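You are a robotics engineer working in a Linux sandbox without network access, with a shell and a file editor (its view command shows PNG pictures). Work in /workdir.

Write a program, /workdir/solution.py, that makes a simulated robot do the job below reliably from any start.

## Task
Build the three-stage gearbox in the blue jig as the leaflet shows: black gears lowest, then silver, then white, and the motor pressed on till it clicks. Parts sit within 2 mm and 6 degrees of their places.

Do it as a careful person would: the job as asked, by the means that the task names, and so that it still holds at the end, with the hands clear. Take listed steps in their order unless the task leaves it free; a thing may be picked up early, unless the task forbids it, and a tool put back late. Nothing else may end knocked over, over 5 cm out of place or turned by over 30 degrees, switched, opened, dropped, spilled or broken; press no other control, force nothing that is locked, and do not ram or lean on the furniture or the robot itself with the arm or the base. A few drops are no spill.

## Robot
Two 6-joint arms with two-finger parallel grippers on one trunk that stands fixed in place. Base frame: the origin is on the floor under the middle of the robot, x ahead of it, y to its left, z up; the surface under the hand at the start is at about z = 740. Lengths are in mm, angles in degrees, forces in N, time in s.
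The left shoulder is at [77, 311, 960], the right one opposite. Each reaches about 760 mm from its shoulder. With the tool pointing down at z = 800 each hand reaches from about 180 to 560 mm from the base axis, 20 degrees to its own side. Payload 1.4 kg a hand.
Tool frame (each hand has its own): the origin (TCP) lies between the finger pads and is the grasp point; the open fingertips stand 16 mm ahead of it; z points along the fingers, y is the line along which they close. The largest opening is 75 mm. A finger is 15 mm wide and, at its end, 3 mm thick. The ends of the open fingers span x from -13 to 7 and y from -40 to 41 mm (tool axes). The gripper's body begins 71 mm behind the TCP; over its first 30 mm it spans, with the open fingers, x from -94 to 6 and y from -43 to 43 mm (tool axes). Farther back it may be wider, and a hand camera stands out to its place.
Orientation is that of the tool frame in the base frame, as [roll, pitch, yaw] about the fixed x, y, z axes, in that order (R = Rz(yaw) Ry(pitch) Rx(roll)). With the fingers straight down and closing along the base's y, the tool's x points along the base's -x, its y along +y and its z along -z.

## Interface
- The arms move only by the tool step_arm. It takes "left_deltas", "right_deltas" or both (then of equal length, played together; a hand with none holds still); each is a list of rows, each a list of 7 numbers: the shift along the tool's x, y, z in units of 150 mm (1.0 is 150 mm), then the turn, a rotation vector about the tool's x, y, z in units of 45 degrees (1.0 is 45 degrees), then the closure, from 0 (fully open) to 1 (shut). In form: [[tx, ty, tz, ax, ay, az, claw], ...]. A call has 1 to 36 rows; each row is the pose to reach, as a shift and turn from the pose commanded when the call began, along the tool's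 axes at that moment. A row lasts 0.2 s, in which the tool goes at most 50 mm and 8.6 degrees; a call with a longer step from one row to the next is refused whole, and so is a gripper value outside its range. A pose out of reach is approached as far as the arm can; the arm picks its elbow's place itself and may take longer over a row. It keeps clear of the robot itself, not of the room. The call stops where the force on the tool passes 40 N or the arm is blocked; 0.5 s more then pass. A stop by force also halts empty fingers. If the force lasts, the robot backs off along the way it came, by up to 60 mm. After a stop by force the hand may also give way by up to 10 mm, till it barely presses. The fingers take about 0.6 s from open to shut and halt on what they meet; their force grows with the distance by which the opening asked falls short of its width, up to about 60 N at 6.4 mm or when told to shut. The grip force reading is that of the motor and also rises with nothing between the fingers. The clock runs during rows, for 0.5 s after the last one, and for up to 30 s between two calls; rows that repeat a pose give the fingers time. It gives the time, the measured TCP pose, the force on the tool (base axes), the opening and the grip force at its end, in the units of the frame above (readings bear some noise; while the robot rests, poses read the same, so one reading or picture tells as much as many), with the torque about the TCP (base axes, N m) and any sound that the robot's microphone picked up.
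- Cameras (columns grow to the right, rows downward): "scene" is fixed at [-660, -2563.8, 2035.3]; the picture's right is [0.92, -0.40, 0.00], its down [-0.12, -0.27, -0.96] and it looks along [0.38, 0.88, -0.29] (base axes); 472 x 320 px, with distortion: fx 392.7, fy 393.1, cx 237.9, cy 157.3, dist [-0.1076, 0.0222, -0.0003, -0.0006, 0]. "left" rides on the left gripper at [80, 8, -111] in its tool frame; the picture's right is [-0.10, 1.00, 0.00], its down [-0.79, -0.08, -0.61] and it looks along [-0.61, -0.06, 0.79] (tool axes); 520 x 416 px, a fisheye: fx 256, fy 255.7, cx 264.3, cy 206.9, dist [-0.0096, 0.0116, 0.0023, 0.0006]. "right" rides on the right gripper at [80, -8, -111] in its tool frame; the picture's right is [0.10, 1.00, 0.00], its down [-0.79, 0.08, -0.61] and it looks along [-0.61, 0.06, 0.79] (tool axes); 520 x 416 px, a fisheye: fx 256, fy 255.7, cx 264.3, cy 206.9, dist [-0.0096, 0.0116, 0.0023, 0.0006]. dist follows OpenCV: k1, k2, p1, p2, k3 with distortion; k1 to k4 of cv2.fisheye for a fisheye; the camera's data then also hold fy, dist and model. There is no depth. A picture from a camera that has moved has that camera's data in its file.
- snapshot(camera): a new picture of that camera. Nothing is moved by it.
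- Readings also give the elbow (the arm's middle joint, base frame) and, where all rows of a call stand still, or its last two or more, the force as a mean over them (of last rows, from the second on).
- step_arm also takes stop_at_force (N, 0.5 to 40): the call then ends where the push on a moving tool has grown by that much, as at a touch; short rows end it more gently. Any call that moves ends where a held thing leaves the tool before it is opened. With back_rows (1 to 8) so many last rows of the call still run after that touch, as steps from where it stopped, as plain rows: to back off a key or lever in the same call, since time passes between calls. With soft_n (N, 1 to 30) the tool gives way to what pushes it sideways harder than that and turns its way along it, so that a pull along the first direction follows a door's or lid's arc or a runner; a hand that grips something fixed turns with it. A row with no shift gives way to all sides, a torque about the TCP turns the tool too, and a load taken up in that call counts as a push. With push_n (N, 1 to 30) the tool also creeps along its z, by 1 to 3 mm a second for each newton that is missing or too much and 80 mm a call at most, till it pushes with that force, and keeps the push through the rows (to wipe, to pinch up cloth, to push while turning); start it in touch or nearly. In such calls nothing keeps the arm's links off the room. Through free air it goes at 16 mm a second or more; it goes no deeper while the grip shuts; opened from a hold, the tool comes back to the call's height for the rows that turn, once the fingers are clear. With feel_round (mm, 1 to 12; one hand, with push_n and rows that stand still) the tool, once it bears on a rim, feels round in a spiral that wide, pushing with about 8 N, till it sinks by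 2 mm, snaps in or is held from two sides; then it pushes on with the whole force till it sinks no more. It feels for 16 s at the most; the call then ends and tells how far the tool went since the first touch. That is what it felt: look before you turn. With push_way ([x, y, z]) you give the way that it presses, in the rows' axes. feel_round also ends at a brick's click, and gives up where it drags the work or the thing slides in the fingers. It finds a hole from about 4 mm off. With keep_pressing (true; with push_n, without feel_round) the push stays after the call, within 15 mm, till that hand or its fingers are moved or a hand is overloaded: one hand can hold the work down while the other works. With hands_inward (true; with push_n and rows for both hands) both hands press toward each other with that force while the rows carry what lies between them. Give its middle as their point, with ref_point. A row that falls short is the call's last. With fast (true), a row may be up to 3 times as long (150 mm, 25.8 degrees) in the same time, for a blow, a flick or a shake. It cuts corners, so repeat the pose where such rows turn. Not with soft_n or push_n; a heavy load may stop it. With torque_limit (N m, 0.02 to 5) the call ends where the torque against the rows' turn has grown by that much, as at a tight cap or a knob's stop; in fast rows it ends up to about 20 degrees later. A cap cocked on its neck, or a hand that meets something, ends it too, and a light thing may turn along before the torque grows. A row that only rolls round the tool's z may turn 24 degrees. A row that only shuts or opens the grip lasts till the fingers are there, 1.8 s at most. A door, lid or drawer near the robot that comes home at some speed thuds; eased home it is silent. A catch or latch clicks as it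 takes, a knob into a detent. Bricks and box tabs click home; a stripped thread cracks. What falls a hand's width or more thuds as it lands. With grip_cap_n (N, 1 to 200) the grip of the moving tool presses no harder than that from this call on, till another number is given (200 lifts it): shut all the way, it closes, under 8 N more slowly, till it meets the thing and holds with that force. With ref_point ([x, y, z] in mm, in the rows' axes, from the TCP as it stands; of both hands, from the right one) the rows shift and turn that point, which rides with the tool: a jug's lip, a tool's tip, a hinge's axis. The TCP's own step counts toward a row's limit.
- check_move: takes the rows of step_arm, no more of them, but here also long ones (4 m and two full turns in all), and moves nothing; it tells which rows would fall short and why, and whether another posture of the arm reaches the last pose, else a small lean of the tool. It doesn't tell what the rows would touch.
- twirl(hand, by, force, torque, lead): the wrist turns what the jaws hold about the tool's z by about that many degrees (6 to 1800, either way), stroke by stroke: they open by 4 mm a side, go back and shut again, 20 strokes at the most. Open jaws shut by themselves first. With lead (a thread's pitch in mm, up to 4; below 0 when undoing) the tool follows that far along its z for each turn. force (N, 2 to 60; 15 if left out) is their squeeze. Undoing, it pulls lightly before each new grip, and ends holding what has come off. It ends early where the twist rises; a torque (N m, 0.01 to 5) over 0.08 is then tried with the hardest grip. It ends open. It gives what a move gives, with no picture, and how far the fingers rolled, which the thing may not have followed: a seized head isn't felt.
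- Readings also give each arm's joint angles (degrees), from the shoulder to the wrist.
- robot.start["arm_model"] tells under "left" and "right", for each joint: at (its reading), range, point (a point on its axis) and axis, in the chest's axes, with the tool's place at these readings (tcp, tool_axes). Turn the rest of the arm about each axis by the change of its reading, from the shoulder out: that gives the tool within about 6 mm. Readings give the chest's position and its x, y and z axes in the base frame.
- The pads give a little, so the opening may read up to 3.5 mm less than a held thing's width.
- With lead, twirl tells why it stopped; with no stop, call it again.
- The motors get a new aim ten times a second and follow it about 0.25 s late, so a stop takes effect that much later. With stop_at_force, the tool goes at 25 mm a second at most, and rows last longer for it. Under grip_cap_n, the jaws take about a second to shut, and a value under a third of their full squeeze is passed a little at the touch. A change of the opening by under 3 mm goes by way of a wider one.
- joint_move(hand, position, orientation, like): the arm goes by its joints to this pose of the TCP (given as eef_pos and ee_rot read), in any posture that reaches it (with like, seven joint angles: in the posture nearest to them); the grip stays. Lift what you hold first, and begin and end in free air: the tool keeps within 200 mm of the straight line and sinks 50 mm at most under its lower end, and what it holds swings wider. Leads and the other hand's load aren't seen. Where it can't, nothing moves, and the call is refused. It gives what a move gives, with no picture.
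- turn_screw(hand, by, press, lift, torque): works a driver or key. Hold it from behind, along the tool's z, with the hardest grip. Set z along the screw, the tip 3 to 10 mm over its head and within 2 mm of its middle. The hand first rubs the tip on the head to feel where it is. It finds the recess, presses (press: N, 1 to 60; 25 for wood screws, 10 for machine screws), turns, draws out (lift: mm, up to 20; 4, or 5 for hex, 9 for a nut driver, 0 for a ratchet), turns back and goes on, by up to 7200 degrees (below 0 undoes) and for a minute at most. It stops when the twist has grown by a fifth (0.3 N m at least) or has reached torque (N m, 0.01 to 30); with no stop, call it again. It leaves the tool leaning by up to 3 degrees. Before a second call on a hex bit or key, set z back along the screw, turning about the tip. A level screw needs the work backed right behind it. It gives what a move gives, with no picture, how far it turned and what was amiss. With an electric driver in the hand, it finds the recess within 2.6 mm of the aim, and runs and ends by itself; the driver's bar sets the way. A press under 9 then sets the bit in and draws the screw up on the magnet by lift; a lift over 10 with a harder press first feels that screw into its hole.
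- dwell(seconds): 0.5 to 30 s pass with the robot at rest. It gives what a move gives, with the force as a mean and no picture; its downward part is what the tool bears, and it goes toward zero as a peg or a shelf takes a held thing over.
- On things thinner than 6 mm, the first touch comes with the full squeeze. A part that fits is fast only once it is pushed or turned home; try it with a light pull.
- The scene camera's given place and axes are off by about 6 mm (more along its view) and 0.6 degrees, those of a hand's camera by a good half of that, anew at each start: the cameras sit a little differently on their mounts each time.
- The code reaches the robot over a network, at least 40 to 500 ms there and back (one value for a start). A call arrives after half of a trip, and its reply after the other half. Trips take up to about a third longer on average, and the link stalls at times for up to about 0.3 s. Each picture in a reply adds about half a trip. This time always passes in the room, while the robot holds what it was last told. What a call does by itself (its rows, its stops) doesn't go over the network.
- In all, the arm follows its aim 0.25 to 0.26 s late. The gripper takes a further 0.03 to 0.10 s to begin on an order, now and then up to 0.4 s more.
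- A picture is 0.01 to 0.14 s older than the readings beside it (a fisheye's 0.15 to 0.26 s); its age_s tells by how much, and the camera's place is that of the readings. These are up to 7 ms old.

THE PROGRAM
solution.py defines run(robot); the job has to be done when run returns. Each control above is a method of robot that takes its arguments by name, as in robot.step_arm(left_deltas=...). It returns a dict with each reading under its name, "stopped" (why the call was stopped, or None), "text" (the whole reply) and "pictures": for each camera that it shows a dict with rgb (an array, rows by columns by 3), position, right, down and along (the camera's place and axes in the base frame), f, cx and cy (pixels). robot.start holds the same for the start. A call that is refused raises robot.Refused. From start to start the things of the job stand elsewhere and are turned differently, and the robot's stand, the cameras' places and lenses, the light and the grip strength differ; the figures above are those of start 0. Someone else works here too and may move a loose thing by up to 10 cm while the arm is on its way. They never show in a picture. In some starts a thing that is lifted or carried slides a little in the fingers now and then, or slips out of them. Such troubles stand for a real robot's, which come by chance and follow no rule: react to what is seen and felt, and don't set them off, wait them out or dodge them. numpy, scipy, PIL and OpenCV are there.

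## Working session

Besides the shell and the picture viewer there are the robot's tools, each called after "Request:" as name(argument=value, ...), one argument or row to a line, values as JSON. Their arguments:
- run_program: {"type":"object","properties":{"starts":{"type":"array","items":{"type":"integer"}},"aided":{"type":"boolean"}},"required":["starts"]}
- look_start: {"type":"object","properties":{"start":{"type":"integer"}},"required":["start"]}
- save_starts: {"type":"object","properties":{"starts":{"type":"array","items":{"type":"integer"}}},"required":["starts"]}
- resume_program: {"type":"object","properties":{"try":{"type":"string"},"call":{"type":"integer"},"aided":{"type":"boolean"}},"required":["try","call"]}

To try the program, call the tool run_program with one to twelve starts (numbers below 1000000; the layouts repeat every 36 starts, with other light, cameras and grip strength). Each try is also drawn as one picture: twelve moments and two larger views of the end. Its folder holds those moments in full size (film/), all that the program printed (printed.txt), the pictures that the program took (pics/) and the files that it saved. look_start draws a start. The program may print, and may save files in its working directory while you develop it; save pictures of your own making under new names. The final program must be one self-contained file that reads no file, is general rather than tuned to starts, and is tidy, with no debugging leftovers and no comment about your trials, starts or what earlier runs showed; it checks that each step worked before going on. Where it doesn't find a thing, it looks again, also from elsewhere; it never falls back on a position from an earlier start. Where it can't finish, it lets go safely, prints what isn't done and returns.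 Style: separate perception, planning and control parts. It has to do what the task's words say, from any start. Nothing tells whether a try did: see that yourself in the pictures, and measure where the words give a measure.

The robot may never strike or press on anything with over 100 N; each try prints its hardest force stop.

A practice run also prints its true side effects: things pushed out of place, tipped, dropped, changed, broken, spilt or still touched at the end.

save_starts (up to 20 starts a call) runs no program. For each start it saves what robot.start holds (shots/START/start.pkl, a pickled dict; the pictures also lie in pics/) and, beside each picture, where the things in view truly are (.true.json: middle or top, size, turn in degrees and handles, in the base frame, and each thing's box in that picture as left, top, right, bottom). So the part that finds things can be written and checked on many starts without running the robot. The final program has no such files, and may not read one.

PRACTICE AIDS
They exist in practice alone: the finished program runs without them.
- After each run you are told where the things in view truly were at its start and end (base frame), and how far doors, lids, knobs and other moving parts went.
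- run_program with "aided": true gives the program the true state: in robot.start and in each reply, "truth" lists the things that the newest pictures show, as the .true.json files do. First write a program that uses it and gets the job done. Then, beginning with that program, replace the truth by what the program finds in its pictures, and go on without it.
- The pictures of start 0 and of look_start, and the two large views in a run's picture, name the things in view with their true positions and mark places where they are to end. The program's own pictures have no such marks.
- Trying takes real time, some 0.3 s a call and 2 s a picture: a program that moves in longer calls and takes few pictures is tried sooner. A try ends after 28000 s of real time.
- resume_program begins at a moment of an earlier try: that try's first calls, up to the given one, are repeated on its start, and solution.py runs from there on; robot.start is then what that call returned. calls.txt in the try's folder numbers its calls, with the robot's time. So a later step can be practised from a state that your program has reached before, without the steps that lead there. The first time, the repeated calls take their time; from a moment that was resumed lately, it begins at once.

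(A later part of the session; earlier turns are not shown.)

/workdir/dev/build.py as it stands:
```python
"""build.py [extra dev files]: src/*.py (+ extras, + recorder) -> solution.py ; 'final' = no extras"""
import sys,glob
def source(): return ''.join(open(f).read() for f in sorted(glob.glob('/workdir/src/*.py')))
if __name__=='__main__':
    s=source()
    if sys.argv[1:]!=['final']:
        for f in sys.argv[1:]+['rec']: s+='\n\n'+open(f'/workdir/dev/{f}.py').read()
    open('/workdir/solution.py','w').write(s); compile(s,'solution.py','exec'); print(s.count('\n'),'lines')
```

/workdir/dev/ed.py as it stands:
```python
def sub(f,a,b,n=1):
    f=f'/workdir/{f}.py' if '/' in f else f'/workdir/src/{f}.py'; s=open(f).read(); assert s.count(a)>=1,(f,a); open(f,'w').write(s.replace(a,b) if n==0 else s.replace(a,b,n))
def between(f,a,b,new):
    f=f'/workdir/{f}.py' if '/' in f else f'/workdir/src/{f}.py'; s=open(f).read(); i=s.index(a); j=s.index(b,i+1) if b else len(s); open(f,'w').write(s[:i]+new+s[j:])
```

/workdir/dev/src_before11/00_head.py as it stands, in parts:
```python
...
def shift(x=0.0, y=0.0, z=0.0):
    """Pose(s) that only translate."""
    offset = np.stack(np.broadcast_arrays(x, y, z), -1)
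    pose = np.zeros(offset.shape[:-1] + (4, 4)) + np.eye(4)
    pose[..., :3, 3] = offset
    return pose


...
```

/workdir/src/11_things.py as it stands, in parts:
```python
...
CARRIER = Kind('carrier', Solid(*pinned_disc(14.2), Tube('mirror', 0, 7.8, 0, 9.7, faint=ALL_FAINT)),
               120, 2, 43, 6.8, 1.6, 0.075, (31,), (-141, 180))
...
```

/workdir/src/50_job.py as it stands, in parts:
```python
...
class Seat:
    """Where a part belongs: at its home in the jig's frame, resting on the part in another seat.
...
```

```bash
cd /workdir/dev; sed -i 's/^CAP = .*/CAP = 2100/' tr.py; python3 build.py tr; python3 lint.py | grep -v unused; diff -r src_before11 ../src | grep '^>' | cut -c1-170 | sed -n 1,200p | grep -v "^> *$" | head -120; sed -n 1948,1949p ../solution.py
```

```text
2601 lines
once: ['run']
attrs: {'stop', 'Refused'}
long: [1948]
>     upright, it can rest at the given tilts, and after a fall at some more.
>     fallen_tilts: tuple = ()
>                120, 1, 43, 41, 2.3, 0.09, (70,), (-141, 180))
>                120, 2, 43, 6.8, 1.6, 0.075, (31,), (-141, 180))
> PLANET = Kind('planet', Solid(Tube('gear', 2.5, 8.2, 0, 9.4, faint=('crease', 'floor'))), 0, 9, 15, 1.5, 2.5, 0.01, (), (90,))
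>     @property
>     def fair(self):
>         """Good, or faint but just where expected, as a dark thing is in a shadow."""
>         return self.good or self.support > 0.35 and self.surprise < 6
>         self.table, self.fallen = Table(), set()
>         """The tilts to reckon with: the rare ones only for a kind of which a part may have fallen."""
>         return kind.tilts + kind.fallen_tilts * (kind in self.fallen)
>     def floors(self, part):
>         """The heights of the flat surfaces under a part."""
>         reach = 0.6 * min(part.kind.shape.radius, 25)
>         return {self.floor(part.middle() + way) for way in [0, *reach * turn('z', range(0, 360, 60))[:, :3, 0]]}
>         return np.maximum(spread, np.ptp([*self.floors(part)]) * np.array([0, 0, .6, .3, .3, 0]))
>     def observe(self, picture, thing, lenient=False):
>         """Fits a thing to a picture and, if the fit is good enough, learns from it."""
>         if fit.good or lenient and fit.fair:
>         if abs(height - origin[2]) < 7:
>             self.belief.update(rows[2:3], np.clip([height - origin[2]], -3, 3), np.eye(1) * 0.6 ** 2)
>         things = [self.rested(kind, np.eye(4), picture, picture.project(point))] + [former] * int(former.toppled())
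>         pixel = max((sight.match(thing, int(18 / picture.pixel_size(point))) for thing in things), key=lambda match: match[0])[2]
>             rounds += [(attitudes(kind, tilts), Bench.ASKEW) for tilts in (self.ANY_TILT, kind.fallen_tilts) if tilts]
>                 dark = kind in (RINGS[0], MOTOR)
>                 fit = self.bench.observe(picture, part, dark)
>                 if fit.fair if dark else fit.good:
>         floors = self.bench.floors(thing) if guess.upright else [self.bench.floor(middle)]
>         for floor in sorted(floors, key=lambda floor: abs(floor - foot)):
>     down to lowest. At the flattest pitch that the table allows they stay short, for more reach."""
>     beside = np.interp(pitch, (0, 50, 53, 62, 90), (4.5, 0, 3, -1, -3.6))
>     ANGLES, PITCHES = np.arange(0, 360, 10), np.array([-24, -17, -10, 0, 8, 15, 22, 29, 36, 42, 47, 50, 53, 62, 75, 90])
>         self.bench, self.arms, self.failed = bench, arms, []
>             cost += (np.maximum(lean - 38, 0) / 8) ** 2 + (np.maximum(34 - q[..., 2], 0) / 4) ** 2
>     def discredit(self, tools):
>         """The cost of tool poses for being like grasps that have failed."""
>         return sum(4 * (length((tools - failed)[..., :3, 3]) < 20) * np.exp(-(length((tools - failed)[..., :3, 0]) / 0.3) ** 2)
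>                    for failed in self.failed)
>         pick += (handicaps - handicaps.min())[:, None, None] + self.discredit(part.pose @ grasps)
>         if wary and kind in SMALL_PARTS and best.arm.chain.solve(part.pose @ best.grasp)[2] < Arm.EASY_BEND:
>     ROW_SHIFT, ROW_TURN, MOST_ROWS = 46.0, 8.0, 36
>     LEAST_BEND, EASY_BEND = 14, 24
>         goal, arc = self.within_reach(goal, self.LEAST_BEND), self.chain.jacobian(self.q, point)[:, 1]
>             self.dip_lack = np.clip(self.dip_lack + np.clip(0.3 * (wanted - self.q)[1], -0.15, 0.15), -0.1, 0.6)
>     def within_reach(self, tool, bend, back=0):
>         """A tool pose, drawn back toward the shoulder at least as far as keeps a bend in the elbow."""
>         poses = shift(*-np.outer(outward, back + np.arange(150))) @ tool
>         bends = self.chain.solve(inverse(self.sensor.foot()) @ poses)[:, 2]
>         return poses[np.argmax(bends >= min(bend, bends.max()))]
>     def raised(self, tool, height, back=0):
>         return self.within_reach(shift(z=height) @ tool, self.EASY_BEND, back)
>             seats.append(Seat(f'{colour} planet {number}', PLANET, disc, home, (PIN_LENGTH,), 3.5, (.4, .4, .3, .3, .3, 1), colour))
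>         """Finds all loose parts anew. If one of a kind is still lacking, mirages and fallen parts get a chance."""
>             self.bench.fallen.add(kind)
>     PROBES = [(0, 0, 0), (0, 0, 0), (-1.6, 0, 0), (1.6, 0, 0), (0, 1.6, 0), (0, -1.6, 0), (0, 0, 3), (0, 0, -3)]
>         self.bench.fallen |= {PLANET} & {part.kind}
>     def candidates(self, seat):
>         """The loose parts that may be for a seat, the likeliest first. The darkest gears go first."""
>         return sorted(filter(seat.suits, self.bench.loose_parts()), key=lambda part: (
>             not self.on_stack(part), seat.mismatch(part) > 0.3, part.shade * bool(seat.colour) - 0.25 * (part is self.part)))
>             if not self.candidates(seat) and self.scout.rounds < rounds + 2:
>                 self.part = None
>                 self.scout.look_everywhere(seat.kind)
>             if not self.candidates(seat):
>                 raise Setback('it is not to be found')
>             part = self.part = self.candidates(seat)[0]
>                 in_doubt = part is not seen and part.kind is PLANET and PLANET in self.bench.fallen
>             if self.bench.observe(picture, part).good or part.inspected:
>                 return part
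>         self.planner.failed.append(part.pose @ grasp)
>         if not self.bench.observe(arm.picture(), part, lenient=True).fair:
>         self.planner.failed.pop()
>             if before - 1.5 < arm.fingertips()[2] and -8 < arm.fingertips()[2] - part.pose[2, 3] < 4:
>         self.let_go(min(Planner.RELEASE_GAP, 0.4 * part.kind.width))
>     def tool_over(self, seat, height, aside=np.eye(4)):
>         """The tool's pose that holds the part at a height over its seat, and a little aside in the seat's frame."""
>         return shift(z=height) @ seat.pose @ aside @ inverse(self.part.place)
>     def weights(self, upward=0.15):
>         return 1, 1, upward, tilt, tilt, {0: .02, 120: .3, 180: .6}[self.part.kind.period]
>         outward = turn('z', heading(self.tip() - arm.chain.base) - heading(seat.pose[:3, 0]))[:2, :2]
>         for tries, (*offset, yaw) in enumerate(self.PROBES[:2 if dowels else 8 if seat.kind is MOTOR else 6]):
>             self.hover(seat, entry, shift(*outward @ offset) @ turn('z', yaw))
>             self.arm.settle(goal, self.tip(), np.diag(self.weights(upward=0.3)), 0.8, 3)
            disc = Seat(f'carrier for the {colour} stage', CARRIER, jig, pins @ shift(z=planet_height - 14.5), (9,), 4.5, (1, 1, .2, .2, .2, 3))
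            seats.append(disc)
```

```bash
cd /workdir/dev; python3 - <<'E'
from ed import *
sub('50_job', """            disc = Seat(f'carrier for the {colour} stage', CARRIER, jig, pins @ shift(z=planet_height - 14.5), (9,), 4.5, (1, 1, .2, .2, .2, 3))""",
"""            home = pins @ shift(z=planet_height - 14.5)
            disc = Seat(f'carrier for the {colour} stage', CARRIER, jig, home, (9,), 4.5, (1, 1, .2, .2, .2, 3))""")
E
python3 build.py tr; python3 lint.py | grep -v unused
```

```text
2602 lines
once: ['run']
attrs: {'Refused', 'stop'}
long: []
```

Request:
run_program(
  starts=[113,125,108,111,114,116,118,120,122,123,127,128],
  aided=true,
)

```text
start 113: the program ran to its end; ended at 155 s after 81 calls; force stops 0; side effects: none; picture: runs/032_start113/film.png
truly, at the start (base frame, mm): gear cover middle [615.0, 67.0, 765.0], turned -109.0 degrees; ball bearing middle [593.0, -476.0, 744.0], turned 33.0 degrees; output spindle middle [356.0, 219.0, 770.0], turned -62.0 degrees; black planet gear middle [462.0, -360.0, 745.0], turned 109.0 degrees; black planet gear middle [451.0, -180.0, 745.0], turned -169.0 degrees; black planet gear middle [420.0, -224.0, 745.0], turned -96.0 degrees; black ring gear middle [359.0, -243.0, 752.0], turned -81.0 degrees; planet carrier middle [609.0, -88.0, 752.0], turned -165.0 degrees; silver planet gear middle [348.0, -89.0, 745.0], turned -125.0 degrees; silver planet gear middle [428.0, -12.0, 745.0], turned -157.0 degrees; silver ring gear middle [478.0, -589.0, 750.0], turned -153.0 degrees; planet carrier middle [413.0, 344.0, 752.0], turned 38.0 degrees; white planet gear middle [560.0, -261.0, 749.0], turned -122.0 degrees; white planet gear middle [768.0, -391.0, 745.0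], turned 16.0 degrees; white planet gear middle [485.0, -14.0, 745.0], turned 51.0 degrees; white ring gear middle [488.0, -432.0, 750.0], turned 4.0 degrees
truly, at the end (base frame, mm): gear cover middle [615.0, 67.0, 765.0], turned -109.0 degrees; ball bearing middle [593.0, -476.0, 744.0], turned 33.0 degrees; output spindle middle [356.0, 219.0, 770.0], turned -62.0 degrees; black planet gear middle [462.0, -360.0, 745.0], turned 109.0 degrees; black planet gear middle [451.0, -180.0, 745.0], turned -169.0 degrees; black planet gear middle [420.0, -224.0, 745.0], turned -96.0 degrees; black ring gear middle [359.0, -243.0, 752.0], turned -81.0 degrees; planet carrier middle [609.0, -88.0, 752.0], turned -165.0 degrees; silver planet gear middle [348.0, -89.0, 745.0], turned -125.0 degrees; silver planet gear middle [775.0, -325.0, 745.0], turned -130.0 degrees; silver planet gear middle [428.0, -12.0, 745.0], turned -157.0 degrees; silver ring gear middle [478.0, -589.0, 750.0], turned -153.0 degrees; white planet gear middle [560.0, -261.0, 749.0], turned -122.0 degrees; white planet gear middle [768.0, -391.0, 745.0], turned 16.0 degrees; white planet gear middle [485.0, -14.0, 745.0], turned 51.0 degrees; white ring gear middle [488.0, -432.0, 750.0], turned 4.0 degrees
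 part.inspected, self.inspect()
                                  ~~~~~~~~~~~~^^
  File "solution.py", line 2471, in <lambda>
    f = getattr(cls, name); setattr(cls, name, lambda *a, **k: g(f, *a, **k))
                                                               ~^^^^^^^^^^^^
  File "solution.py", line 2535, in _
    part = s.part; r = f(s)
                       ~^^^
  File "solution.py", line 2186, in inspect
    self.part = Finder(self.bench, [picture]).find_near(part)
                ~~~~~~~~~~~~~~~~~~~~~~~~~~~~~~~~~~~~~~~^^^^^^
  File "solution.py", line 1304, in find_near
    fit = self.bench.observe(picture, part, dark)
  File "solution.py", line 2471, in <lambda>
    f = getattr(cls, name); setattr(cls, name, lambda *a, **k: g(f, *a, **k))
                                                               ~^^^^^^^^^^^^
TypeError: _() takes 4 positional arguments but 5 were given

calls 81 pics 24 real 228 cpu 15

start 125: the program ran to its end; ended at 163 s after 80 calls; force stops 0; side effects: none; picture: runs/032_start125/film.png
truly, at the start (base frame, mm): gear cover middle [605.0, 273.0, 762.0], turned 108.0 degrees; ball bearing middle [292.0, -322.0, 744.0], turned -118.0 degrees; output spindle middle [669.0, 320.0, 770.0], turned -165.0 degrees; black planet gear middle [556.0, -372.0, 745.0], turned -155.0 degrees; black planet gear middle [291.0, -45.0, 745.0], turned -139.0 degrees; black planet gear middle [690.0, -266.0, 745.0], turned -83.0 degrees; black ring gear middle [338.0, 37.0, 752.0], turned 149.0 degrees; planet carrier middle [465.0, 427.0, 758.0], turned -34.0 degrees; silver planet gear middle [347.0, 137.0, 745.0], turned 126.0 degrees; silver planet gear middle [488.0, -80.0, 749.0], turned 84.0 degrees;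 silver planet gear middle [475.0, -380.0, 745.0], turned -32.0 degrees; silver ring gear middle [369.0, -163.0, 750.0], turned -68.0 degrees; planet carrier middle [363.0, 433.0, 752.0], turned 7.0 degrees; white planet gear middle [418.0, 23.0, 745.0], turned 142.0 degrees; white planet gear middle [600.0, -29.0, 745.0], turned 100.0 degrees; white planet gear middle [552.0, -135.0, 749.0], turned -136.0 degrees
truly, at the end (base frame, mm): gear cover middle [605.0, 273.0, 762.0], turned 108.0 degrees; ball bearing middle [292.0, -322.0, 744.0], turned -118.0 degrees; output spindle middle [669.0, 320.0, 770.0], turned -165.0 degrees; black planet gear middle [556.0, -372.0, 745.0], turned -155.0 degrees; black planet gear middle [690.0, -266.0, 745.0], turned -83.0 degrees; black ring gear middle [338.0, 37.0, 752.0], turned 149.0 degrees; silver planet gear middle [475.0, -380.0, 745.0], turned -32.0 degrees; white planet gear middle [600.0, -29.0, 745.0], turned 100.0 degrees; white ring gear middle [364.0, -421.0, 750.0], turned 158.0 degrees; geared motor middle [576.0, 143.0, 778.0], turned 10.0 degrees; leaflet middle [775.0, 7.0, 873.0], turned -81.0 degrees
 part.inspected, self.inspect()
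                                  ~~~~~~~~~~~~^^
  File "solution.py", line 2471, in <lambda>
    f = getattr(cls, name); setattr(cls, name, lambda *a, **k: g(f, *a, **k))
                                                               ~^^^^^^^^^^^^
  File "solution.py", line 2535, in _
    part = s.part; r = f(s)
                       ~^^^
  File "solution.py", line 2186, in inspect
    self.part = Finder(self.bench, [picture]).find_near(part)
                ~~~~~~~~~~~~~~~~~~~~~~~~~~~~~~~~~~~~~~~^^^^^^
  File "solution.py", line 1304, in find_near
    fit = self.bench.observe(picture, part, dark)
  File "solution.py", line 2471, in <lambda>
    f = getattr(cls, name); setattr(cls, name, lambda *a, **k: g(f, *a, **k))
                                                               ~^^^^^^^^^^^^
TypeError: _() takes 4 positional arguments but 5 were given

calls 80 pics 24 real 237 cpu 19

start 108: the program ran to its end; ended at 157 s after 77 calls; force stops 0; side effects: none; picture: runs/032_start108/film.png
truly, at the start (base frame, mm): gear cover middle [681.0, 350.0, 759.0], turned 10.0 degrees; ball bearing middle [493.0, -419.0, 744.0], turned 112.0 degrees; output spindle middle [394.0, 206.0, 776.0], turned 76.0 degrees; black planet gear middle [488.0, 138.0, 751.0], turned 33.0 degrees; black planet gear middle [643.0, -184.0, 745.0], turned -140.0 degrees; black planet gear middle [518.0, -230.0, 749.0], turned -10.0 degrees; black ring gear middle [332.0, -68.0, 752.0], turned 169.0 degrees; planet carrier middle [469.0, 322.0, 758.0], turned 57.0 degrees; silver planet gear middle [627.0, -2.0, 745.0], turned 75.0 degrees; silver planet gear middle [314.0, -152.0, 745.0], turned -64.0 degrees; silver planet gear middle [394.0, -184.0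, 745.0], turned 106.0 degrees; silver ring gear middle [349.0, -376.0, 750.0], turned -75.0 degrees; planet carrier middle [569.0, 277.0, 758.0], turned -47.0 degrees; white planet gear middle [460.0, 93.0, 745.0], turned -136.0 degrees; white planet gear middle [519.0, -353.0, 745.0], turned -23.0 degrees; white planet gear middle [342.0, -220.0, 745.0], turned 42.0 degrees
truly, at the end (base frame, mm): gear cover middle [681.0, 350.0, 759.0], turned 10.0 degrees; ball bearing middle [493.0, -419.0, 744.0], turned 112.0 degrees; output spindle middle [394.0, 206.0, 776.0], turned 76.0 degrees; black planet gear middle [518.0, -230.0, 749.0], turned -10.0 degrees; black ring gear middle [332.0, -68.0, 752.0], turned 169.0 degrees; planet carrier middle [469.0, 322.0, 758.0], turned 57.0 degrees; silver planet gear middle [314.0, -152.0, 745.0], turned -64.0 degrees; silver ring gear middle [349.0, -376.0, 750.0], turned -75.0 degrees; planet carrier middle [569.0, 277.0, 758.0], turned -47.0 degrees; white planet gear middle [519.0, -353.0, 745.0], turned -23.0 degrees; white ring gear middle [502.0, -502.0, 750.0], turned 171.0 degrees; geared motor middle [622.0, 87.0, 778.0], turned -88.0 degrees; leaflet middle [781.0, -20.0, 873.0], turned -86.0 degrees
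 part.inspected, self.inspect()
                                  ~~~~~~~~~~~~^^
  File "solution.py", line 2471, in <lambda>
    f = getattr(cls, name); setattr(cls, name, lambda *a, **k: g(f, *a, **k))
                                                               ~^^^^^^^^^^^^
  File "solution.py", line 2535, in _
    part = s.part; r = f(s)
                       ~^^^
  File "solution.py", line 2186, in inspect
    self.part = Finder(self.bench, [picture]).find_near(part)
                ~~~~~~~~~~~~~~~~~~~~~~~~~~~~~~~~~~~~~~~^^^^^^
  File "solution.py", line 1304, in find_near
    fit = self.bench.observe(picture, part, dark)
  File "solution.py", line 2471, in <lambda>
    f = getattr(cls, name); setattr(cls, name, lambda *a, **k: g(f, *a, **k))
                                                               ~^^^^^^^^^^^^
TypeError: _() takes 4 positional arguments but 5 were given

calls 77 pics 24 real 220 cpu 16

start 111: the program ran to its end; ended at 143 s after 80 calls; force stops 0; side effects: none; picture: runs/032_start111/film.png
truly, at the start (base frame, mm): gear cover middle [511.0, 215.0, 765.0], turned -72.0 degrees; ball bearing middle [538.0, -448.0, 744.0], turned -117.0 degrees; output spindle middle [539.0, 109.0, 770.0], turned 105.0 degrees; black planet gear middle [477.0, -90.0, 745.0], turned 11.0 degrees; black planet gear middle [518.0, -185.0, 749.0], turned -43.0 degrees; black planet gear middle [618.0, -9.0, 745.0], turned -67.0 degrees; black ring gear middle [400.0, 19.0, 752.0], turned -135.0 degrees; planet carrier middle [554.0, 351.0, 758.0], turned -137.0 degrees; silver planet gear middle [673.0, -421.0, 745.0], turned -73.0 degrees; silver planet gear middle [464.0, -253.0, 745.0], turned -166.0 degrees;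 silver planet gear middle [630.0, -91.0, 745.0], turned 142.0 degrees; silver ring gear middle [418.0, -477.0, 750.0], turned -107.0 degrees; planet carrier middle [373.0, 333.0, 752.0], turned 40.0 degrees; white planet gear middle [406.0, -195.0, 745.0], turned -12.0 degrees; white planet gear middle [667.0, -371.0, 745.0], turned -162.0 degrees; white planet gear middle [552.0, -401.0, 745.0], turned 47.0 degrees
truly, at the end (base frame, mm): gear cover middle [511.0, 215.0, 765.0], turned -72.0 degrees; ball bearing middle [538.0, -448.0, 744.0], turned -117.0 degrees; output spindle middle [539.0, 109.0, 770.0], turned 105.0 degrees; black planet gear middle [477.0, -90.0, 745.0], turned 11.0 degrees; black planet gear middle [518.0, -185.0, 749.0], turned -43.0 degrees; black planet gear middle [618.0, -9.0, 745.0], turned -67.0 degrees; black ring gear middle [400.0, 19.0, 752.0], turned -135.0 degrees; planet carrier middle [554.0, 351.0, 758.0], turned -137.0 degrees; silver planet gear middle [673.0, -421.0, 745.0], turned -73.0 degrees; silver planet gear middle [464.0, -253.0, 745.0], turned -166.0 degrees; silver planet gear middle [630.0, -91.0, 745.0], turned 142.0 degrees; silver ring gear middle [418.0, -477.0, 750.0], turned -107.0 degrees; planet carrier middle [373.0, 333.0, 752.0], turned 40.0 degrees; white planet gear middle [406.0, -195.0, 745.0], turned -12.0 degrees; white planet gear middle [667.0, -371.0, 745.0], turned -162.0 degrees; white planet gear middle [552.0, -401.0, 745.0], turned 47.0 degrees
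 part.inspected, self.inspect()
                                  ~~~~~~~~~~~~^^
  File "solution.py", line 2471, in <lambda>
    f = getattr(cls, name); setattr(cls, name, lambda *a, **k: g(f, *a, **k))
                                                               ~^^^^^^^^^^^^
  File "solution.py", line 2535, in _
    part = s.part; r = f(s)
                       ~^^^
  File "solution.py", line 2186, in inspect
    self.part = Finder(self.bench, [picture]).find_near(part)
                ~~~~~~~~~~~~~~~~~~~~~~~~~~~~~~~~~~~~~~~^^^^^^
  File "solution.py", line 1304, in find_near
    fit = self.bench.observe(picture, part, dark)
  File "solution.py", line 2471, in <lambda>
    f = getattr(cls, name); setattr(cls, name, lambda *a, **k: g(f, *a, **k))
                                                               ~^^^^^^^^^^^^
TypeError: _() takes 4 positional arguments but 5 were given

calls 80 pics 24 real 211 cpu 16

start 114: the program ran to its end; ended at 147 s after 76 calls; force stops 0; side effects: none; picture: runs/032_start114/film.png
truly, at the start (base frame, mm): gear cover middle [534.0, 94.0, 759.0], turned -112.0 degrees; ball bearing middle [289.0, -87.0, 744.0], turned 69.0 degrees; output spindle middle [294.0, 134.0, 770.0], turned 0.0 degrees; black planet gear middle [432.0, -205.0, 745.0], turned 80.0 degrees; black planet gear middle [321.0, -452.0, 745.0], turned 62.0 degrees; black planet gear middle [516.0, -376.0, 745.0], turned -93.0 degrees; black ring gear middle [332.0, 19.0, 752.0], turned 58.0 degrees; planet carrier middle [317.0, 240.0, 752.0], turned 48.0 degrees; silver planet gear middle [389.0, -303.0, 745.0], turned -158.0 degrees; silver planet gear middle [611.0, -65.0, 745.0], turned 19.0 degrees; silver planet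 gear middle [689.0, -303.0, 745.0], turned -60.0 degrees; silver ring gear middle [364.0, -379.0, 750.0], turned -92.0 degrees; planet carrier middle [636.0, 311.0, 752.0], turned -2.0 degrees; white planet gear middle [401.0, -506.0, 745.0], turned -82.0 degrees; white planet gear middle [615.0, 137.0, 745.0], turned -172.0 degrees; white planet gear middle [387.0, -66.0, 745.0], turned 136.0 degrees
truly, at the end (base frame, mm): gear cover middle [534.0, 94.0, 759.0], turned -112.0 degrees; ball bearing middle [289.0, -87.0, 744.0], turned 69.0 degrees; output spindle middle [294.0, 134.0, 770.0], turned 0.0 degrees; black planet gear middle [432.0, -205.0, 745.0], turned 80.0 degrees; black planet gear middle [321.0, -452.0, 745.0], turned 62.0 degrees; black planet gear middle [516.0, -376.0, 745.0], turned -93.0 degrees; black ring gear middle [332.0, 19.0, 752.0], turned 58.0 degrees; planet carrier middle [317.0, 240.0, 752.0], turned 48.0 degrees; silver planet gear middle [389.0, -303.0, 745.0], turned -158.0 degrees; silver planet gear middle [611.0, -65.0, 745.0], turned 19.0 degrees; silver planet gear middle [689.0, -303.0, 745.0], turned -60.0 degrees; silver ring gear middle [364.0, -379.0, 750.0], turned -92.0 degrees; planet carrier middle [636.0, 311.0, 752.0], turned -2.0 degrees; white planet gear middle [401.0, -506.0, 745.0], turned -82.0 degrees; white planet gear middle [615.0, 137.0, 745.0], turned -172.0 degrees; white planet gear middle [387.0, -66.0, 745.0], turned 136.0 degrees
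 part.inspected, self.inspect()
                                  ~~~~~~~~~~~~^^
  File "solution.py", line 2471, in <lambda>
    f = getattr(cls, name); setattr(cls, name, lambda *a, **k: g(f, *a, **k))
                                                               ~^^^^^^^^^^^^
  File "solution.py", line 2535, in _
    part = s.part; r = f(s)
                       ~^^^
  File "solution.py", line 2186, in inspect
    self.part = Finder(self.bench, [picture]).find_near(part)
                ~~~~~~~~~~~~~~~~~~~~~~~~~~~~~~~~~~~~~~~^^^^^^
  File "solution.py", line 1304, in find_near
    fit = self.bench.observe(picture, part, dark)
  File "solution.py", line 2471, in <lambda>
    f = getattr(cls, name); setattr(cls, name, lambda *a, **k: g(f, *a, **k))
                                                               ~^^^^^^^^^^^^
TypeError: _() takes 4 positional arguments but 5 were given

calls 76 pics 24 real 210 cpu 16

start 116: the program ran to its end; ended at 142 s after 75 calls; force stops 0; side effects: none; picture: runs/032_start116/film.png
truly, at the start (base frame, mm): gear cover middle [309.0, 144.0, 759.0], turned 87.0 degrees; ball bearing middle [360.0, -498.0, 744.0], turned 48.0 degrees; output spindle middle [319.0, 242.0, 770.0], turned 175.0 degrees; black planet gear middle [384.0, -159.0, 745.0], turned -131.0 degrees; black planet gear middle [371.0, -71.0, 745.0], turned -135.0 degrees; black planet gear middle [529.0, -236.0, 749.0], turned -40.0 degrees; black ring gear middle [691.0, -467.0, 752.0], turned 60.0 degrees; planet carrier middle [458.0, 105.0, 758.0], turned 55.0 degrees; silver planet gear middle [502.0, -590.0, 745.0], turned 31.0 degrees; silver planet gear middle [563.0, -64.0, 745.0], turned -85.0 degrees; silver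 planet gear middle [330.0, -91.0, 745.0], turned 51.0 degrees; silver ring gear middle [348.0, -247.0, 750.0], turned -156.0 degrees; planet carrier middle [355.0, 18.0, 752.0], turned 167.0 degrees; white planet gear middle [566.0, -168.0, 745.0], turned -130.0 degrees; white planet gear middle [615.0, -52.0, 745.0], turned -150.0 degrees; white planet gear middle [424.0, -184.0, 745.0], turned -88.0 degrees
truly, at the end (base frame, mm): gear cover middle [309.0, 144.0, 759.0], turned 87.0 degrees; ball bearing middle [360.0, -498.0, 744.0], turned 48.0 degrees; output spindle middle [319.0, 242.0, 770.0], turned 175.0 degrees; black planet gear middle [384.0, -159.0, 745.0], turned -131.0 degrees; black planet gear middle [371.0, -71.0, 745.0], turned -135.0 degrees; black planet gear middle [529.0, -236.0, 749.0], turned -40.0 degrees; black ring gear middle [691.0, -467.0, 752.0], turned 60.0 degrees; planet carrier middle [458.0, 105.0, 758.0], turned 55.0 degrees; silver planet gear middle [563.0, -64.0, 745.0], turned -85.0 degrees; silver planet gear middle [330.0, -91.0, 745.0], turned 51.0 degrees; silver ring gear middle [348.0, -247.0, 750.0], turned -156.0 degrees; planet carrier middle [355.0, 18.0, 752.0], turned 167.0 degrees; white planet gear middle [566.0, -168.0, 745.0], turned -130.0 degrees; white planet gear middle [615.0, -52.0, 745.0], turned -150.0 degrees; white ring gear middle [301.0, -371.0, 750.0], turned 1.0 degrees; geared motor middle [694.0, 295.0, 778.0], turned 18.0 degrees
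 part.inspected, self.inspect()
                                  ~~~~~~~~~~~~^^
  File "solution.py", line 2471, in <lambda>
    f = getattr(cls, name); setattr(cls, name, lambda *a, **k: g(f, *a, **k))
                                                               ~^^^^^^^^^^^^
  File "solution.py", line 2535, in _
    part = s.part; r = f(s)
                       ~^^^
  File "solution.py", line 2186, in inspect
    self.part = Finder(self.bench, [picture]).find_near(part)
                ~~~~~~~~~~~~~~~~~~~~~~~~~~~~~~~~~~~~~~~^^^^^^
  File "solution.py", line 1304, in find_near
    fit = self.bench.observe(picture, part, dark)
  File "solution.py", line 2471, in <lambda>
    f = getattr(cls, name); setattr(cls, name, lambda *a, **k: g(f, *a, **k))
                                                               ~^^^^^^^^^^^^
TypeError: _() takes 4 positional arguments but 5 were given

calls 75 pics 24 real 226 cpu 13

start 118: the program ran to its end; ended at 138 s after 79 calls; force stops 0; side effects: none; picture: runs/032_start118/film.png
truly, at the start (base frame, mm): gear cover middle [285.0, 369.0, 759.0], turned 41.0 degrees; ball bearing middle [298.0, -358.0, 744.0], turned -80.0 degrees; output spindle middle [400.0, 263.0, 776.0], turned 25.0 degrees; black planet gear middle [264.0, 0.0, 745.0], turned -24.0 degrees; black planet gear middle [285.0, -146.0, 745.0], turned -149.0 degrees; black planet gear middle [538.0, -24.0, 745.0], turned -175.0 degrees; black ring gear middle [275.0, -210.0, 752.0], turned 13.0 degrees; planet carrier middle [315.0, 240.0, 753.0], turned -155.0 degrees; silver planet gear middle [493.0, -300.0, 749.0], turned 14.0 degrees; silver planet gear middle [381.0, -148.0, 745.0], turned -152.0 degrees; silver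 planet gear middle [358.0, 164.0, 751.0], turned 7.0 degrees; silver ring gear middle [410.0, -415.0, 750.0], turned 117.0 degrees; planet carrier middle [288.0, 112.0, 752.0], turned 126.0 degrees; white planet gear middle [378.0, -314.0, 745.0], turned -155.0 degrees; white planet gear middle [520.0, 19.0, 745.0], turned 134.0 degrees; white planet gear middle [443.0, -100.0, 745.0], turned -41.0 degrees
truly, at the end (base frame, mm): gear cover middle [285.0, 369.0, 759.0], turned 41.0 degrees; ball bearing middle [298.0, -358.0, 744.0], turned -80.0 degrees; output spindle middle [400.0, 263.0, 776.0], turned 25.0 degrees; black ring gear middle [275.0, -210.0, 752.0], turned 13.0 degrees; planet carrier middle [315.0, 240.0, 753.0], turned -155.0 degrees; silver planet gear middle [493.0, -300.0, 749.0], turned 14.0 degrees; silver planet gear middle [358.0, 164.0, 751.0], turned 7.0 degrees; silver ring gear middle [410.0, -415.0, 750.0], turned 117.0 degrees; white planet gear middle [378.0, -314.0, 745.0], turned -155.0 degrees; white ring gear middle [297.0, -475.0, 750.0], turned 0.0 degrees; geared motor middle [510.0, 127.0, 784.0], turned 13.0 degrees
 part.inspected, self.inspect()
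                                  ~~~~~~~~~~~~^^
  File "solution.py", line 2471, in <lambda>
    f = getattr(cls, name); setattr(cls, name, lambda *a, **k: g(f, *a, **k))
                                                               ~^^^^^^^^^^^^
  File "solution.py", line 2535, in _
    part = s.part; r = f(s)
                       ~^^^
  File "solution.py", line 2186, in inspect
    self.part = Finder(self.bench, [picture]).find_near(part)
                ~~~~~~~~~~~~~~~~~~~~~~~~~~~~~~~~~~~~~~~^^^^^^
  File "solution.py", line 1304, in find_near
    fit = self.bench.observe(picture, part, dark)
  File "solution.py", line 2471, in <lambda>
    f = getattr(cls, name); setattr(cls, name, lambda *a, **k: g(f, *a, **k))
                                                               ~^^^^^^^^^^^^
TypeError: _() takes 4 positional arguments but 5 were given

calls 79 pics 24 real 226 cpu 14

start 120: the program ran to its end; ended at 254 s after 116 calls; force stops 0; side effects: none; picture: runs/032_start120/film.png
truly, at the start (base frame, mm): gear cover middle [233.0, 160.0, 759.0], turned 32.0 degrees; ball bearing middle [301.0, -392.0, 744.0], turned -92.0 degrees; output spindle middle [208.0, -84.0, 770.0], turned -52.0 degrees; black planet gear middle [436.0, -56.0, 745.0], turned -9.0 degrees; black planet gear middle [477.0, -194.0, 745.0], turned 94.0 degrees; black planet gear middle [332.0, -238.0, 745.0], turned -35.0 degrees; black ring gear middle [258.0, -212.0, 752.0], turned 9.0 degrees; planet carrier middle [351.0, 248.0, 752.0], turned -169.0 degrees; silver planet gear middle [445.0, -233.0, 745.0], turned -105.0 degrees; silver planet gear middle [297.0, -68.0, 745.0], turned -88.0 degrees; silver ring gear middle [287.0, -596.0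, 750.0], turned -125.0 degrees; planet carrier middle [347.0, 158.0, 758.0], turned -122.0 degrees; white planet gear middle [549.0, -312.0, 745.0], turned -75.0 degrees; white planet gear middle [550.0, -461.0, 745.0], turned 17.0 degrees; white planet gear middle [457.0, -157.0, 745.0], turned 127.0 degrees; white ring gear middle [225.0, -347.0, 750.0], turned 98.0 degrees
truly, at the end (base frame, mm): gear cover middle [202.0, 133.0, 759.0], turned 33.0 degrees; black planet gear middle [436.0, -56.0, 745.0], turned -9.0 degrees; planet carrier middle [351.0, 248.0, 752.0], turned -169.0 degrees; silver planet gear middle [498.0, -99.0, 745.0], turned 151.0 degrees; silver planet gear middle [297.0, -68.0, 745.0], turned -88.0 degrees; silver ring gear middle [287.0, -596.0, 750.0], turned -125.0 degrees; planet carrier middle [347.0, 158.0, 758.0], turned -122.0 degrees; geared motor middle [455.0, 238.0, 784.0], turned 170.0 degrees
 part.inspected, self.inspect()
                                  ~~~~~~~~~~~~^^
  File "solution.py", line 2471, in <lambda>
    f = getattr(cls, name); setattr(cls, name, lambda *a, **k: g(f, *a, **k))
                                                               ~^^^^^^^^^^^^
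  File "solution.py", line 2535, in _
    part = s.part; r = f(s)
                       ~^^^
  File "solution.py", line 2186, in inspect
    self.part = Finder(self.bench, [picture]).find_near(part)
                ~~~~~~~~~~~~~~~~~~~~~~~~~~~~~~~~~~~~~~~^^^^^^
  File "solution.py", line 1304, in find_near
    fit = self.bench.observe(picture, part, dark)
  File "solution.py", line 2471, in <lambda>
    f = getattr(cls, name); setattr(cls, name, lambda *a, **k: g(f, *a, **k))
                                                               ~^^^^^^^^^^^^
TypeError: _() takes 4 positional arguments but 5 were given

calls 116 pics 36 real 328 cpu 15

start 122: the program ran to its end; ended at 204 s after 116 calls; force stops 0; side effects: none; picture: runs/032_start122/film.png
truly, at the start (base frame, mm): gear cover middle [391.0, -92.0, 759.0], turned 180.0 degrees; ball bearing middle [455.0, -546.0, 744.0], turned -111.0 degrees; output spindle middle [310.0, 154.0, 770.0], turned -158.0 degrees; black planet gear middle [592.0, -184.0, 745.0], turned -171.0 degrees; black planet gear middle [648.0, -420.0, 745.0], turned 30.0 degrees; black planet gear middle [529.0, -591.0, 745.0], turned -5.0 degrees; black ring gear middle [337.0, 5.0, 752.0], turned 80.0 degrees; planet carrier middle [292.0, -149.0, 752.0], turned -147.0 degrees; silver planet gear middle [624.0, -198.0, 745.0], turned -98.0 degrees; silver planet gear middle [557.0, -70.0, 745.0], turned 16.0 degrees; silver planet gear middle [681.0, -596.0, 745.0], turned 117.0 degrees; silver ring gear middle [312.0, -521.0, 750.0], turned -88.0 degrees; planet carrier middle [476.0, -38.0, 752.0], turned -70.0 degrees; white planet gear middle [435.0, -246.0, 745.0], turned -21.0 degrees;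 white planet gear middle [541.0, -235.0, 745.0], turned 7.0 degrees; white planet gear middle [389.0, -326.0, 749.0], turned 1.0 degrees
truly, at the end (base frame, mm): gear cover middle [391.0, -92.0, 759.0], turned 180.0 degrees; output spindle middle [310.0, 154.0, 770.0], turned -158.0 degrees; black planet gear middle [592.0, -184.0, 745.0], turned -171.0 degrees; black ring gear middle [337.0, 5.0, 752.0], turned 80.0 degrees; planet carrier middle [292.0, -149.0, 752.0], turned -147.0 degrees; silver planet gear middle [624.0, -198.0, 745.0], turned -98.0 degrees; silver ring gear middle [312.0, -521.0, 750.0], turned -88.0 degrees; planet carrier middle [476.0, -38.0, 752.0], turned -70.0 degrees; white planet gear middle [435.0, -246.0, 745.0], turned -21.0 degrees; white planet gear middle [541.0, -235.0, 745.0], turned 7.0 degrees; white ring gear middle [277.0, -354.0, 750.0], turned 69.0 degrees; geared motor middle [659.0, 172.0, 778.0], turned -46.0 degrees; gear tray middle [462.0, -387.0, 746.0], turned -86.0 degrees; leaflet middle [762.0, -156.0, 873.0], turned -87.0 degrees
 part.inspected, self.inspect()
                                  ~~~~~~~~~~~~^^
  File "solution.py", line 2471, in <lambda>
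    f = getattr(cls, name); setattr(cls, name, lambda *a, **k: g(f, *a, **k))
                                                               ~^^^^^^^^^^^^
  File "solution.py", line 2535, in _
    part = s.part; r = f(s)
                       ~^^^
  File "solution.py", line 2186, in inspect
    self.part = Finder(self.bench, [picture]).find_near(part)
                ~~~~~~~~~~~~~~~~~~~~~~~~~~~~~~~~~~~~~~~^^^^^^
  File "solution.py", line 1304, in find_near
    fit = self.bench.observe(picture, part, dark)
  File "solution.py", line 2471, in <lambda>
    f = getattr(cls, name); setattr(cls, name, lambda *a, **k: g(f, *a, **k))
                                                               ~^^^^^^^^^^^^
TypeError: _() takes 4 positional arguments but 5 were given

calls 116 pics 36 real 316 cpu 18

start 123: the program ran to its end; ended at 162 s after 77 calls; force stops 0; side effects: none; picture: runs/032_start123/film.png
truly, at the start (base frame, mm): gear cover middle [549.0, 167.0, 765.0], turned 34.0 degrees; ball bearing middle [546.0, -362.0, 744.0], turned 120.0 degrees; output spindle middle [303.0, -60.0, 770.0], turned 175.0 degrees; black planet gear middle [597.0, -61.0, 745.0], turned 85.0 degrees; black planet gear middle [459.0, -166.0, 749.0], turned -167.0 degrees; black planet gear middle [544.0, -299.0, 749.0], turned 156.0 degrees; black ring gear middle [589.0, 37.0, 752.0], turned 36.0 degrees; planet carrier middle [333.0, 155.0, 752.0], turned -161.0 degrees; silver planet gear middle [354.0, -228.0, 745.0], turned 85.0 degrees; silver planet gear middle [504.0, -399.0, 745.0], turned -12.0 degrees; silver planet gear middle [380.0, -275.0, 745.0], turned -60.0 degrees; silver ring gear middle [362.0, -396.0, 750.0], turned 103.0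 degrees; planet carrier middle [550.0, 399.0, 752.0], turned 28.0 degrees; white planet gear middle [317.0, -228.0, 745.0], turned 48.0 degrees; white planet gear middle [318.0, 57.0, 745.0], turned -3.0 degrees; white planet gear middle [375.0, 71.0, 745.0], turned -120.0 degrees
truly, at the end (base frame, mm): gear cover middle [549.0, 167.0, 765.0], turned 34.0 degrees; ball bearing middle [546.0, -362.0, 744.0], turned 120.0 degrees; output spindle middle [303.0, -60.0, 770.0], turned 175.0 degrees; black planet gear middle [597.0, -61.0, 745.0], turned 85.0 degrees; black planet gear middle [459.0, -166.0, 749.0], turned -167.0 degrees; black planet gear middle [544.0, -299.0, 749.0], turned 156.0 degrees; black ring gear middle [589.0, 37.0, 752.0], turned 36.0 degrees; planet carrier middle [333.0, 155.0, 752.0], turned -161.0 degrees; silver planet gear middle [354.0, -228.0, 745.0], turned 85.0 degrees; silver planet gear middle [504.0, -399.0, 745.0], turned -12.0 degrees; silver planet gear middle [380.0, -275.0, 745.0], turned -60.0 degrees; silver ring gear middle [362.0, -396.0, 750.0], turned 103.0 degrees; planet carrier middle [550.0, 399.0, 752.0], turned 28.0 degrees; white planet gear middle [317.0, -228.0, 745.0], turned 48.0 degrees; white planet gear middle [318.0, 57.0, 745.0], turned -3.0 degrees; white ring gear middle [372.0, -16.0, 750.0], turned 91.0 degrees
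 part.inspected, self.inspect()
                                  ~~~~~~~~~~~~^^
  File "solution.py", line 2471, in <lambda>
    f = getattr(cls, name); setattr(cls, name, lambda *a, **k: g(f, *a, **k))
                                                               ~^^^^^^^^^^^^
  File "solution.py", line 2535, in _
    part = s.part; r = f(s)
                       ~^^^
  File "solution.py", line 2186, in inspect
    self.part = Finder(self.bench, [picture]).find_near(part)
                ~~~~~~~~~~~~~~~~~~~~~~~~~~~~~~~~~~~~~~~^^^^^^
  File "solution.py", line 1304, in find_near
    fit = self.bench.observe(picture, part, dark)
  File "solution.py", line 2471, in <lambda>
    f = getattr(cls, name); setattr(cls, name, lambda *a, **k: g(f, *a, **k))
                                                               ~^^^^^^^^^^^^
TypeError: _() takes 4 positional arguments but 5 were given

calls 77 pics 24 real 243 cpu 15

start 127: the program ran to its end; ended at 148 s after 76 calls; force stops 0; side effects: none; picture: runs/032_start127/film.png
truly, at the start (base frame, mm): gear cover middle [490.0, -66.0, 759.0], turned -124.0 degrees; ball bearing middle [610.0, -444.0, 744.0], turned -12.0 degrees; output spindle middle [323.0, 118.0, 776.0], turned -149.0 degrees; black planet gear middle [195.0, -73.0, 745.0], turned -54.0 degrees; black planet gear middle [395.0, -358.0, 749.0], turned 163.0 degrees; black planet gear middle [265.0, -488.0, 745.0], turned -135.0 degrees; black ring gear middle [402.0, -483.0, 752.0], turned -179.0 degrees; planet carrier middle [398.0, 3.0, 752.0], turned 30.0 degrees; silver planet gear middle [524.0, -177.0, 745.0], turned -7.0 degrees; silver planet gear middle [682.0, -332.0, 745.0], turned 154.0 degrees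; silver planet gear middle [307.0, -229.0, 745.0], turned -33.0 degrees; silver ring gear middle [369.0, -609.0, 750.0], turned 32.0 degrees; planet carrier middle [267.0, 208.0, 752.0], turned 161.0 degrees; white planet gear middle [266.0, -99.0, 745.0], turned -164.0 degrees; white planet gear middle [226.0, -161.0, 745.0], turned -16.0 degrees; white planet gear middle [471.0, -246.0, 749.0], turned 165.0 degrees
truly, at the end (base frame, mm): gear cover middle [490.0, -66.0, 759.0], turned -124.0 degrees; ball bearing middle [610.0, -444.0, 744.0], turned -12.0 degrees; output spindle middle [323.0, 118.0, 776.0], turned -149.0 degrees; black planet gear middle [195.0, -73.0, 745.0], turned -54.0 degrees; black planet gear middle [265.0, -488.0, 745.0], turned -135.0 degrees; black ring gear middle [402.0, -483.0, 752.0], turned -179.0 degrees; planet carrier middle [398.0, 3.0, 752.0], turned 30.0 degrees; silver planet gear middle [524.0, -177.0, 745.0], turned -7.0 degrees; silver ring gear middle [369.0, -609.0, 750.0], turned 32.0 degrees; white planet gear middle [266.0, -99.0, 745.0], turned -164.0 degrees; white planet gear middle [226.0, -161.0, 745.0], turned -16.0 degrees; white planet gear middle [471.0, -246.0, 749.0], turned 165.0 degrees; white ring gear middle [271.0, -336.0, 750.0], turned -74.0 degrees; geared motor middle [371.0, 213.0, 783.0], turned 144.0 degrees; leaflet middle [660.0, -82.0, 873.0], turned -87.0 degrees; gear tray middle [439.0, -319.0, 746.0], turned -90.0 degrees
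 part.inspected, self.inspect()
                                  ~~~~~~~~~~~~^^
  File "solution.py", line 2471, in <lambda>
    f = getattr(cls, name); setattr(cls, name, lambda *a, **k: g(f, *a, **k))
                                                               ~^^^^^^^^^^^^
  File "solution.py", line 2535, in _
    part = s.part; r = f(s)
                       ~^^^
  File "solution.py", line 2186, in inspect
    self.part = Finder(self.bench, [picture]).find_near(part)
                ~~~~~~~~~~~~~~~~~~~~~~~~~~~~~~~~~~~~~~~^^^^^^
  File "solution.py", line 1304, in find_near
    fit = self.bench.observe(picture, part, dark)
  File "solution.py", line 2471, in <lambda>
    f = getattr(cls, name); setattr(cls, name, lambda *a, **k: g(f, *a, **k))
                                                               ~^^^^^^^^^^^^
TypeError: _() takes 4 positional arguments but 5 were given

calls 76 pics 24 real 217 cpu 15

start 128: the program ran to its end; ended at 184 s after 80 calls; force stops 0; side effects: none; picture: runs/032_start128/film.png
truly, at the start (base frame, mm): gear cover middle [530.0, 69.0, 759.0], turned -1.0 degrees; ball bearing middle [545.0, -448.0, 744.0], turned 129.0 degrees; output spindle middle [551.0, 171.0, 770.0], turned -16.0 degrees; black planet gear middle [633.0, -143.0, 745.0], turned 148.0 degrees; black planet gear middle [376.0, -259.0, 745.0], turned 1.0 degrees; black ring gear middle [337.0, -82.0, 752.0], turned -83.0 degrees; planet carrier middle [360.0, 15.0, 752.0], turned -91.0 degrees; silver planet gear middle [447.0, -39.0, 745.0], turned 11.0 degrees; silver planet gear middle [431.0, -326.0, 745.0], turned -14.0 degrees; silver planet gear middle [575.0, -218.0, 745.0], turned -35.0 degrees; silver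 ring gear middle [236.0, -86.0, 750.0], turned -67.0 degrees; planet carrier middle [301.0, 458.0, 752.0], turned -165.0 degrees; white planet gear middle [253.0, -241.0, 745.0], turned 99.0 degrees; white planet gear middle [309.0, -7.0, 745.0], turned -164.0 degrees; white planet gear middle [418.0, -403.0, 745.0], turned 162.0 degrees; white ring gear middle [318.0, -200.0, 750.0], turned -88.0 degrees
truly, at the end (base frame, mm): gear cover middle [530.0, 69.0, 759.0], turned -1.0 degrees; ball bearing middle [545.0, -448.0, 744.0], turned 129.0 degrees; output spindle middle [551.0, 171.0, 770.0], turned -16.0 degrees; black planet gear middle [633.0, -143.0, 745.0], turned 148.0 degrees; black planet gear middle [376.0, -259.0, 745.0], turned 1.0 degrees; black planet gear middle [646.0, -251.0, 745.0], turned -132.0 degrees; black ring gear middle [337.0, -82.0, 752.0], turned -83.0 degrees; planet carrier middle [360.0, 15.0, 752.0], turned -91.0 degrees; silver planet gear middle [447.0, -39.0, 745.0], turned 11.0 degrees; silver planet gear middle [431.0, -326.0, 745.0], turned -14.0 degrees; silver planet gear middle [575.0, -218.0, 745.0], turned -35.0 degrees; silver ring gear middle [236.0, -86.0, 750.0], turned -67.0 degrees; planet carrier middle [301.0, 458.0, 752.0], turned -165.0 degrees; white planet gear middle [253.0, -241.0, 745.0], turned 99.0 degrees; white planet gear middle [309.0, -7.0, 745.0], turned -164.0 degrees; white planet gear middle [418.0, -403.0, 745.0], turned 162.0 degrees
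 part.inspected, self.inspect()
                                  ~~~~~~~~~~~~^^
  File "solution.py", line 2471, in <lambda>
    f = getattr(cls, name); setattr(cls, name, lambda *a, **k: g(f, *a, **k))
                                                               ~^^^^^^^^^^^^
  File "solution.py", line 2535, in _
    part = s.part; r = f(s)
                       ~^^^
  File "solution.py", line 2186, in inspect
    self.part = Finder(self.bench, [picture]).find_near(part)
                ~~~~~~~~~~~~~~~~~~~~~~~~~~~~~~~~~~~~~~~^^^^^^
  File "solution.py", line 1304, in find_near
    fit = self.bench.observe(picture, part, dark)
  File "solution.py", line 2471, in <lambda>
    f = getattr(cls, name); setattr(cls, name, lambda *a, **k: g(f, *a, **k))
                                                               ~^^^^^^^^^^^^
TypeError: _() takes 4 positional arguments but 5 were given

calls 80 pics 24 real 243 cpu 16
```

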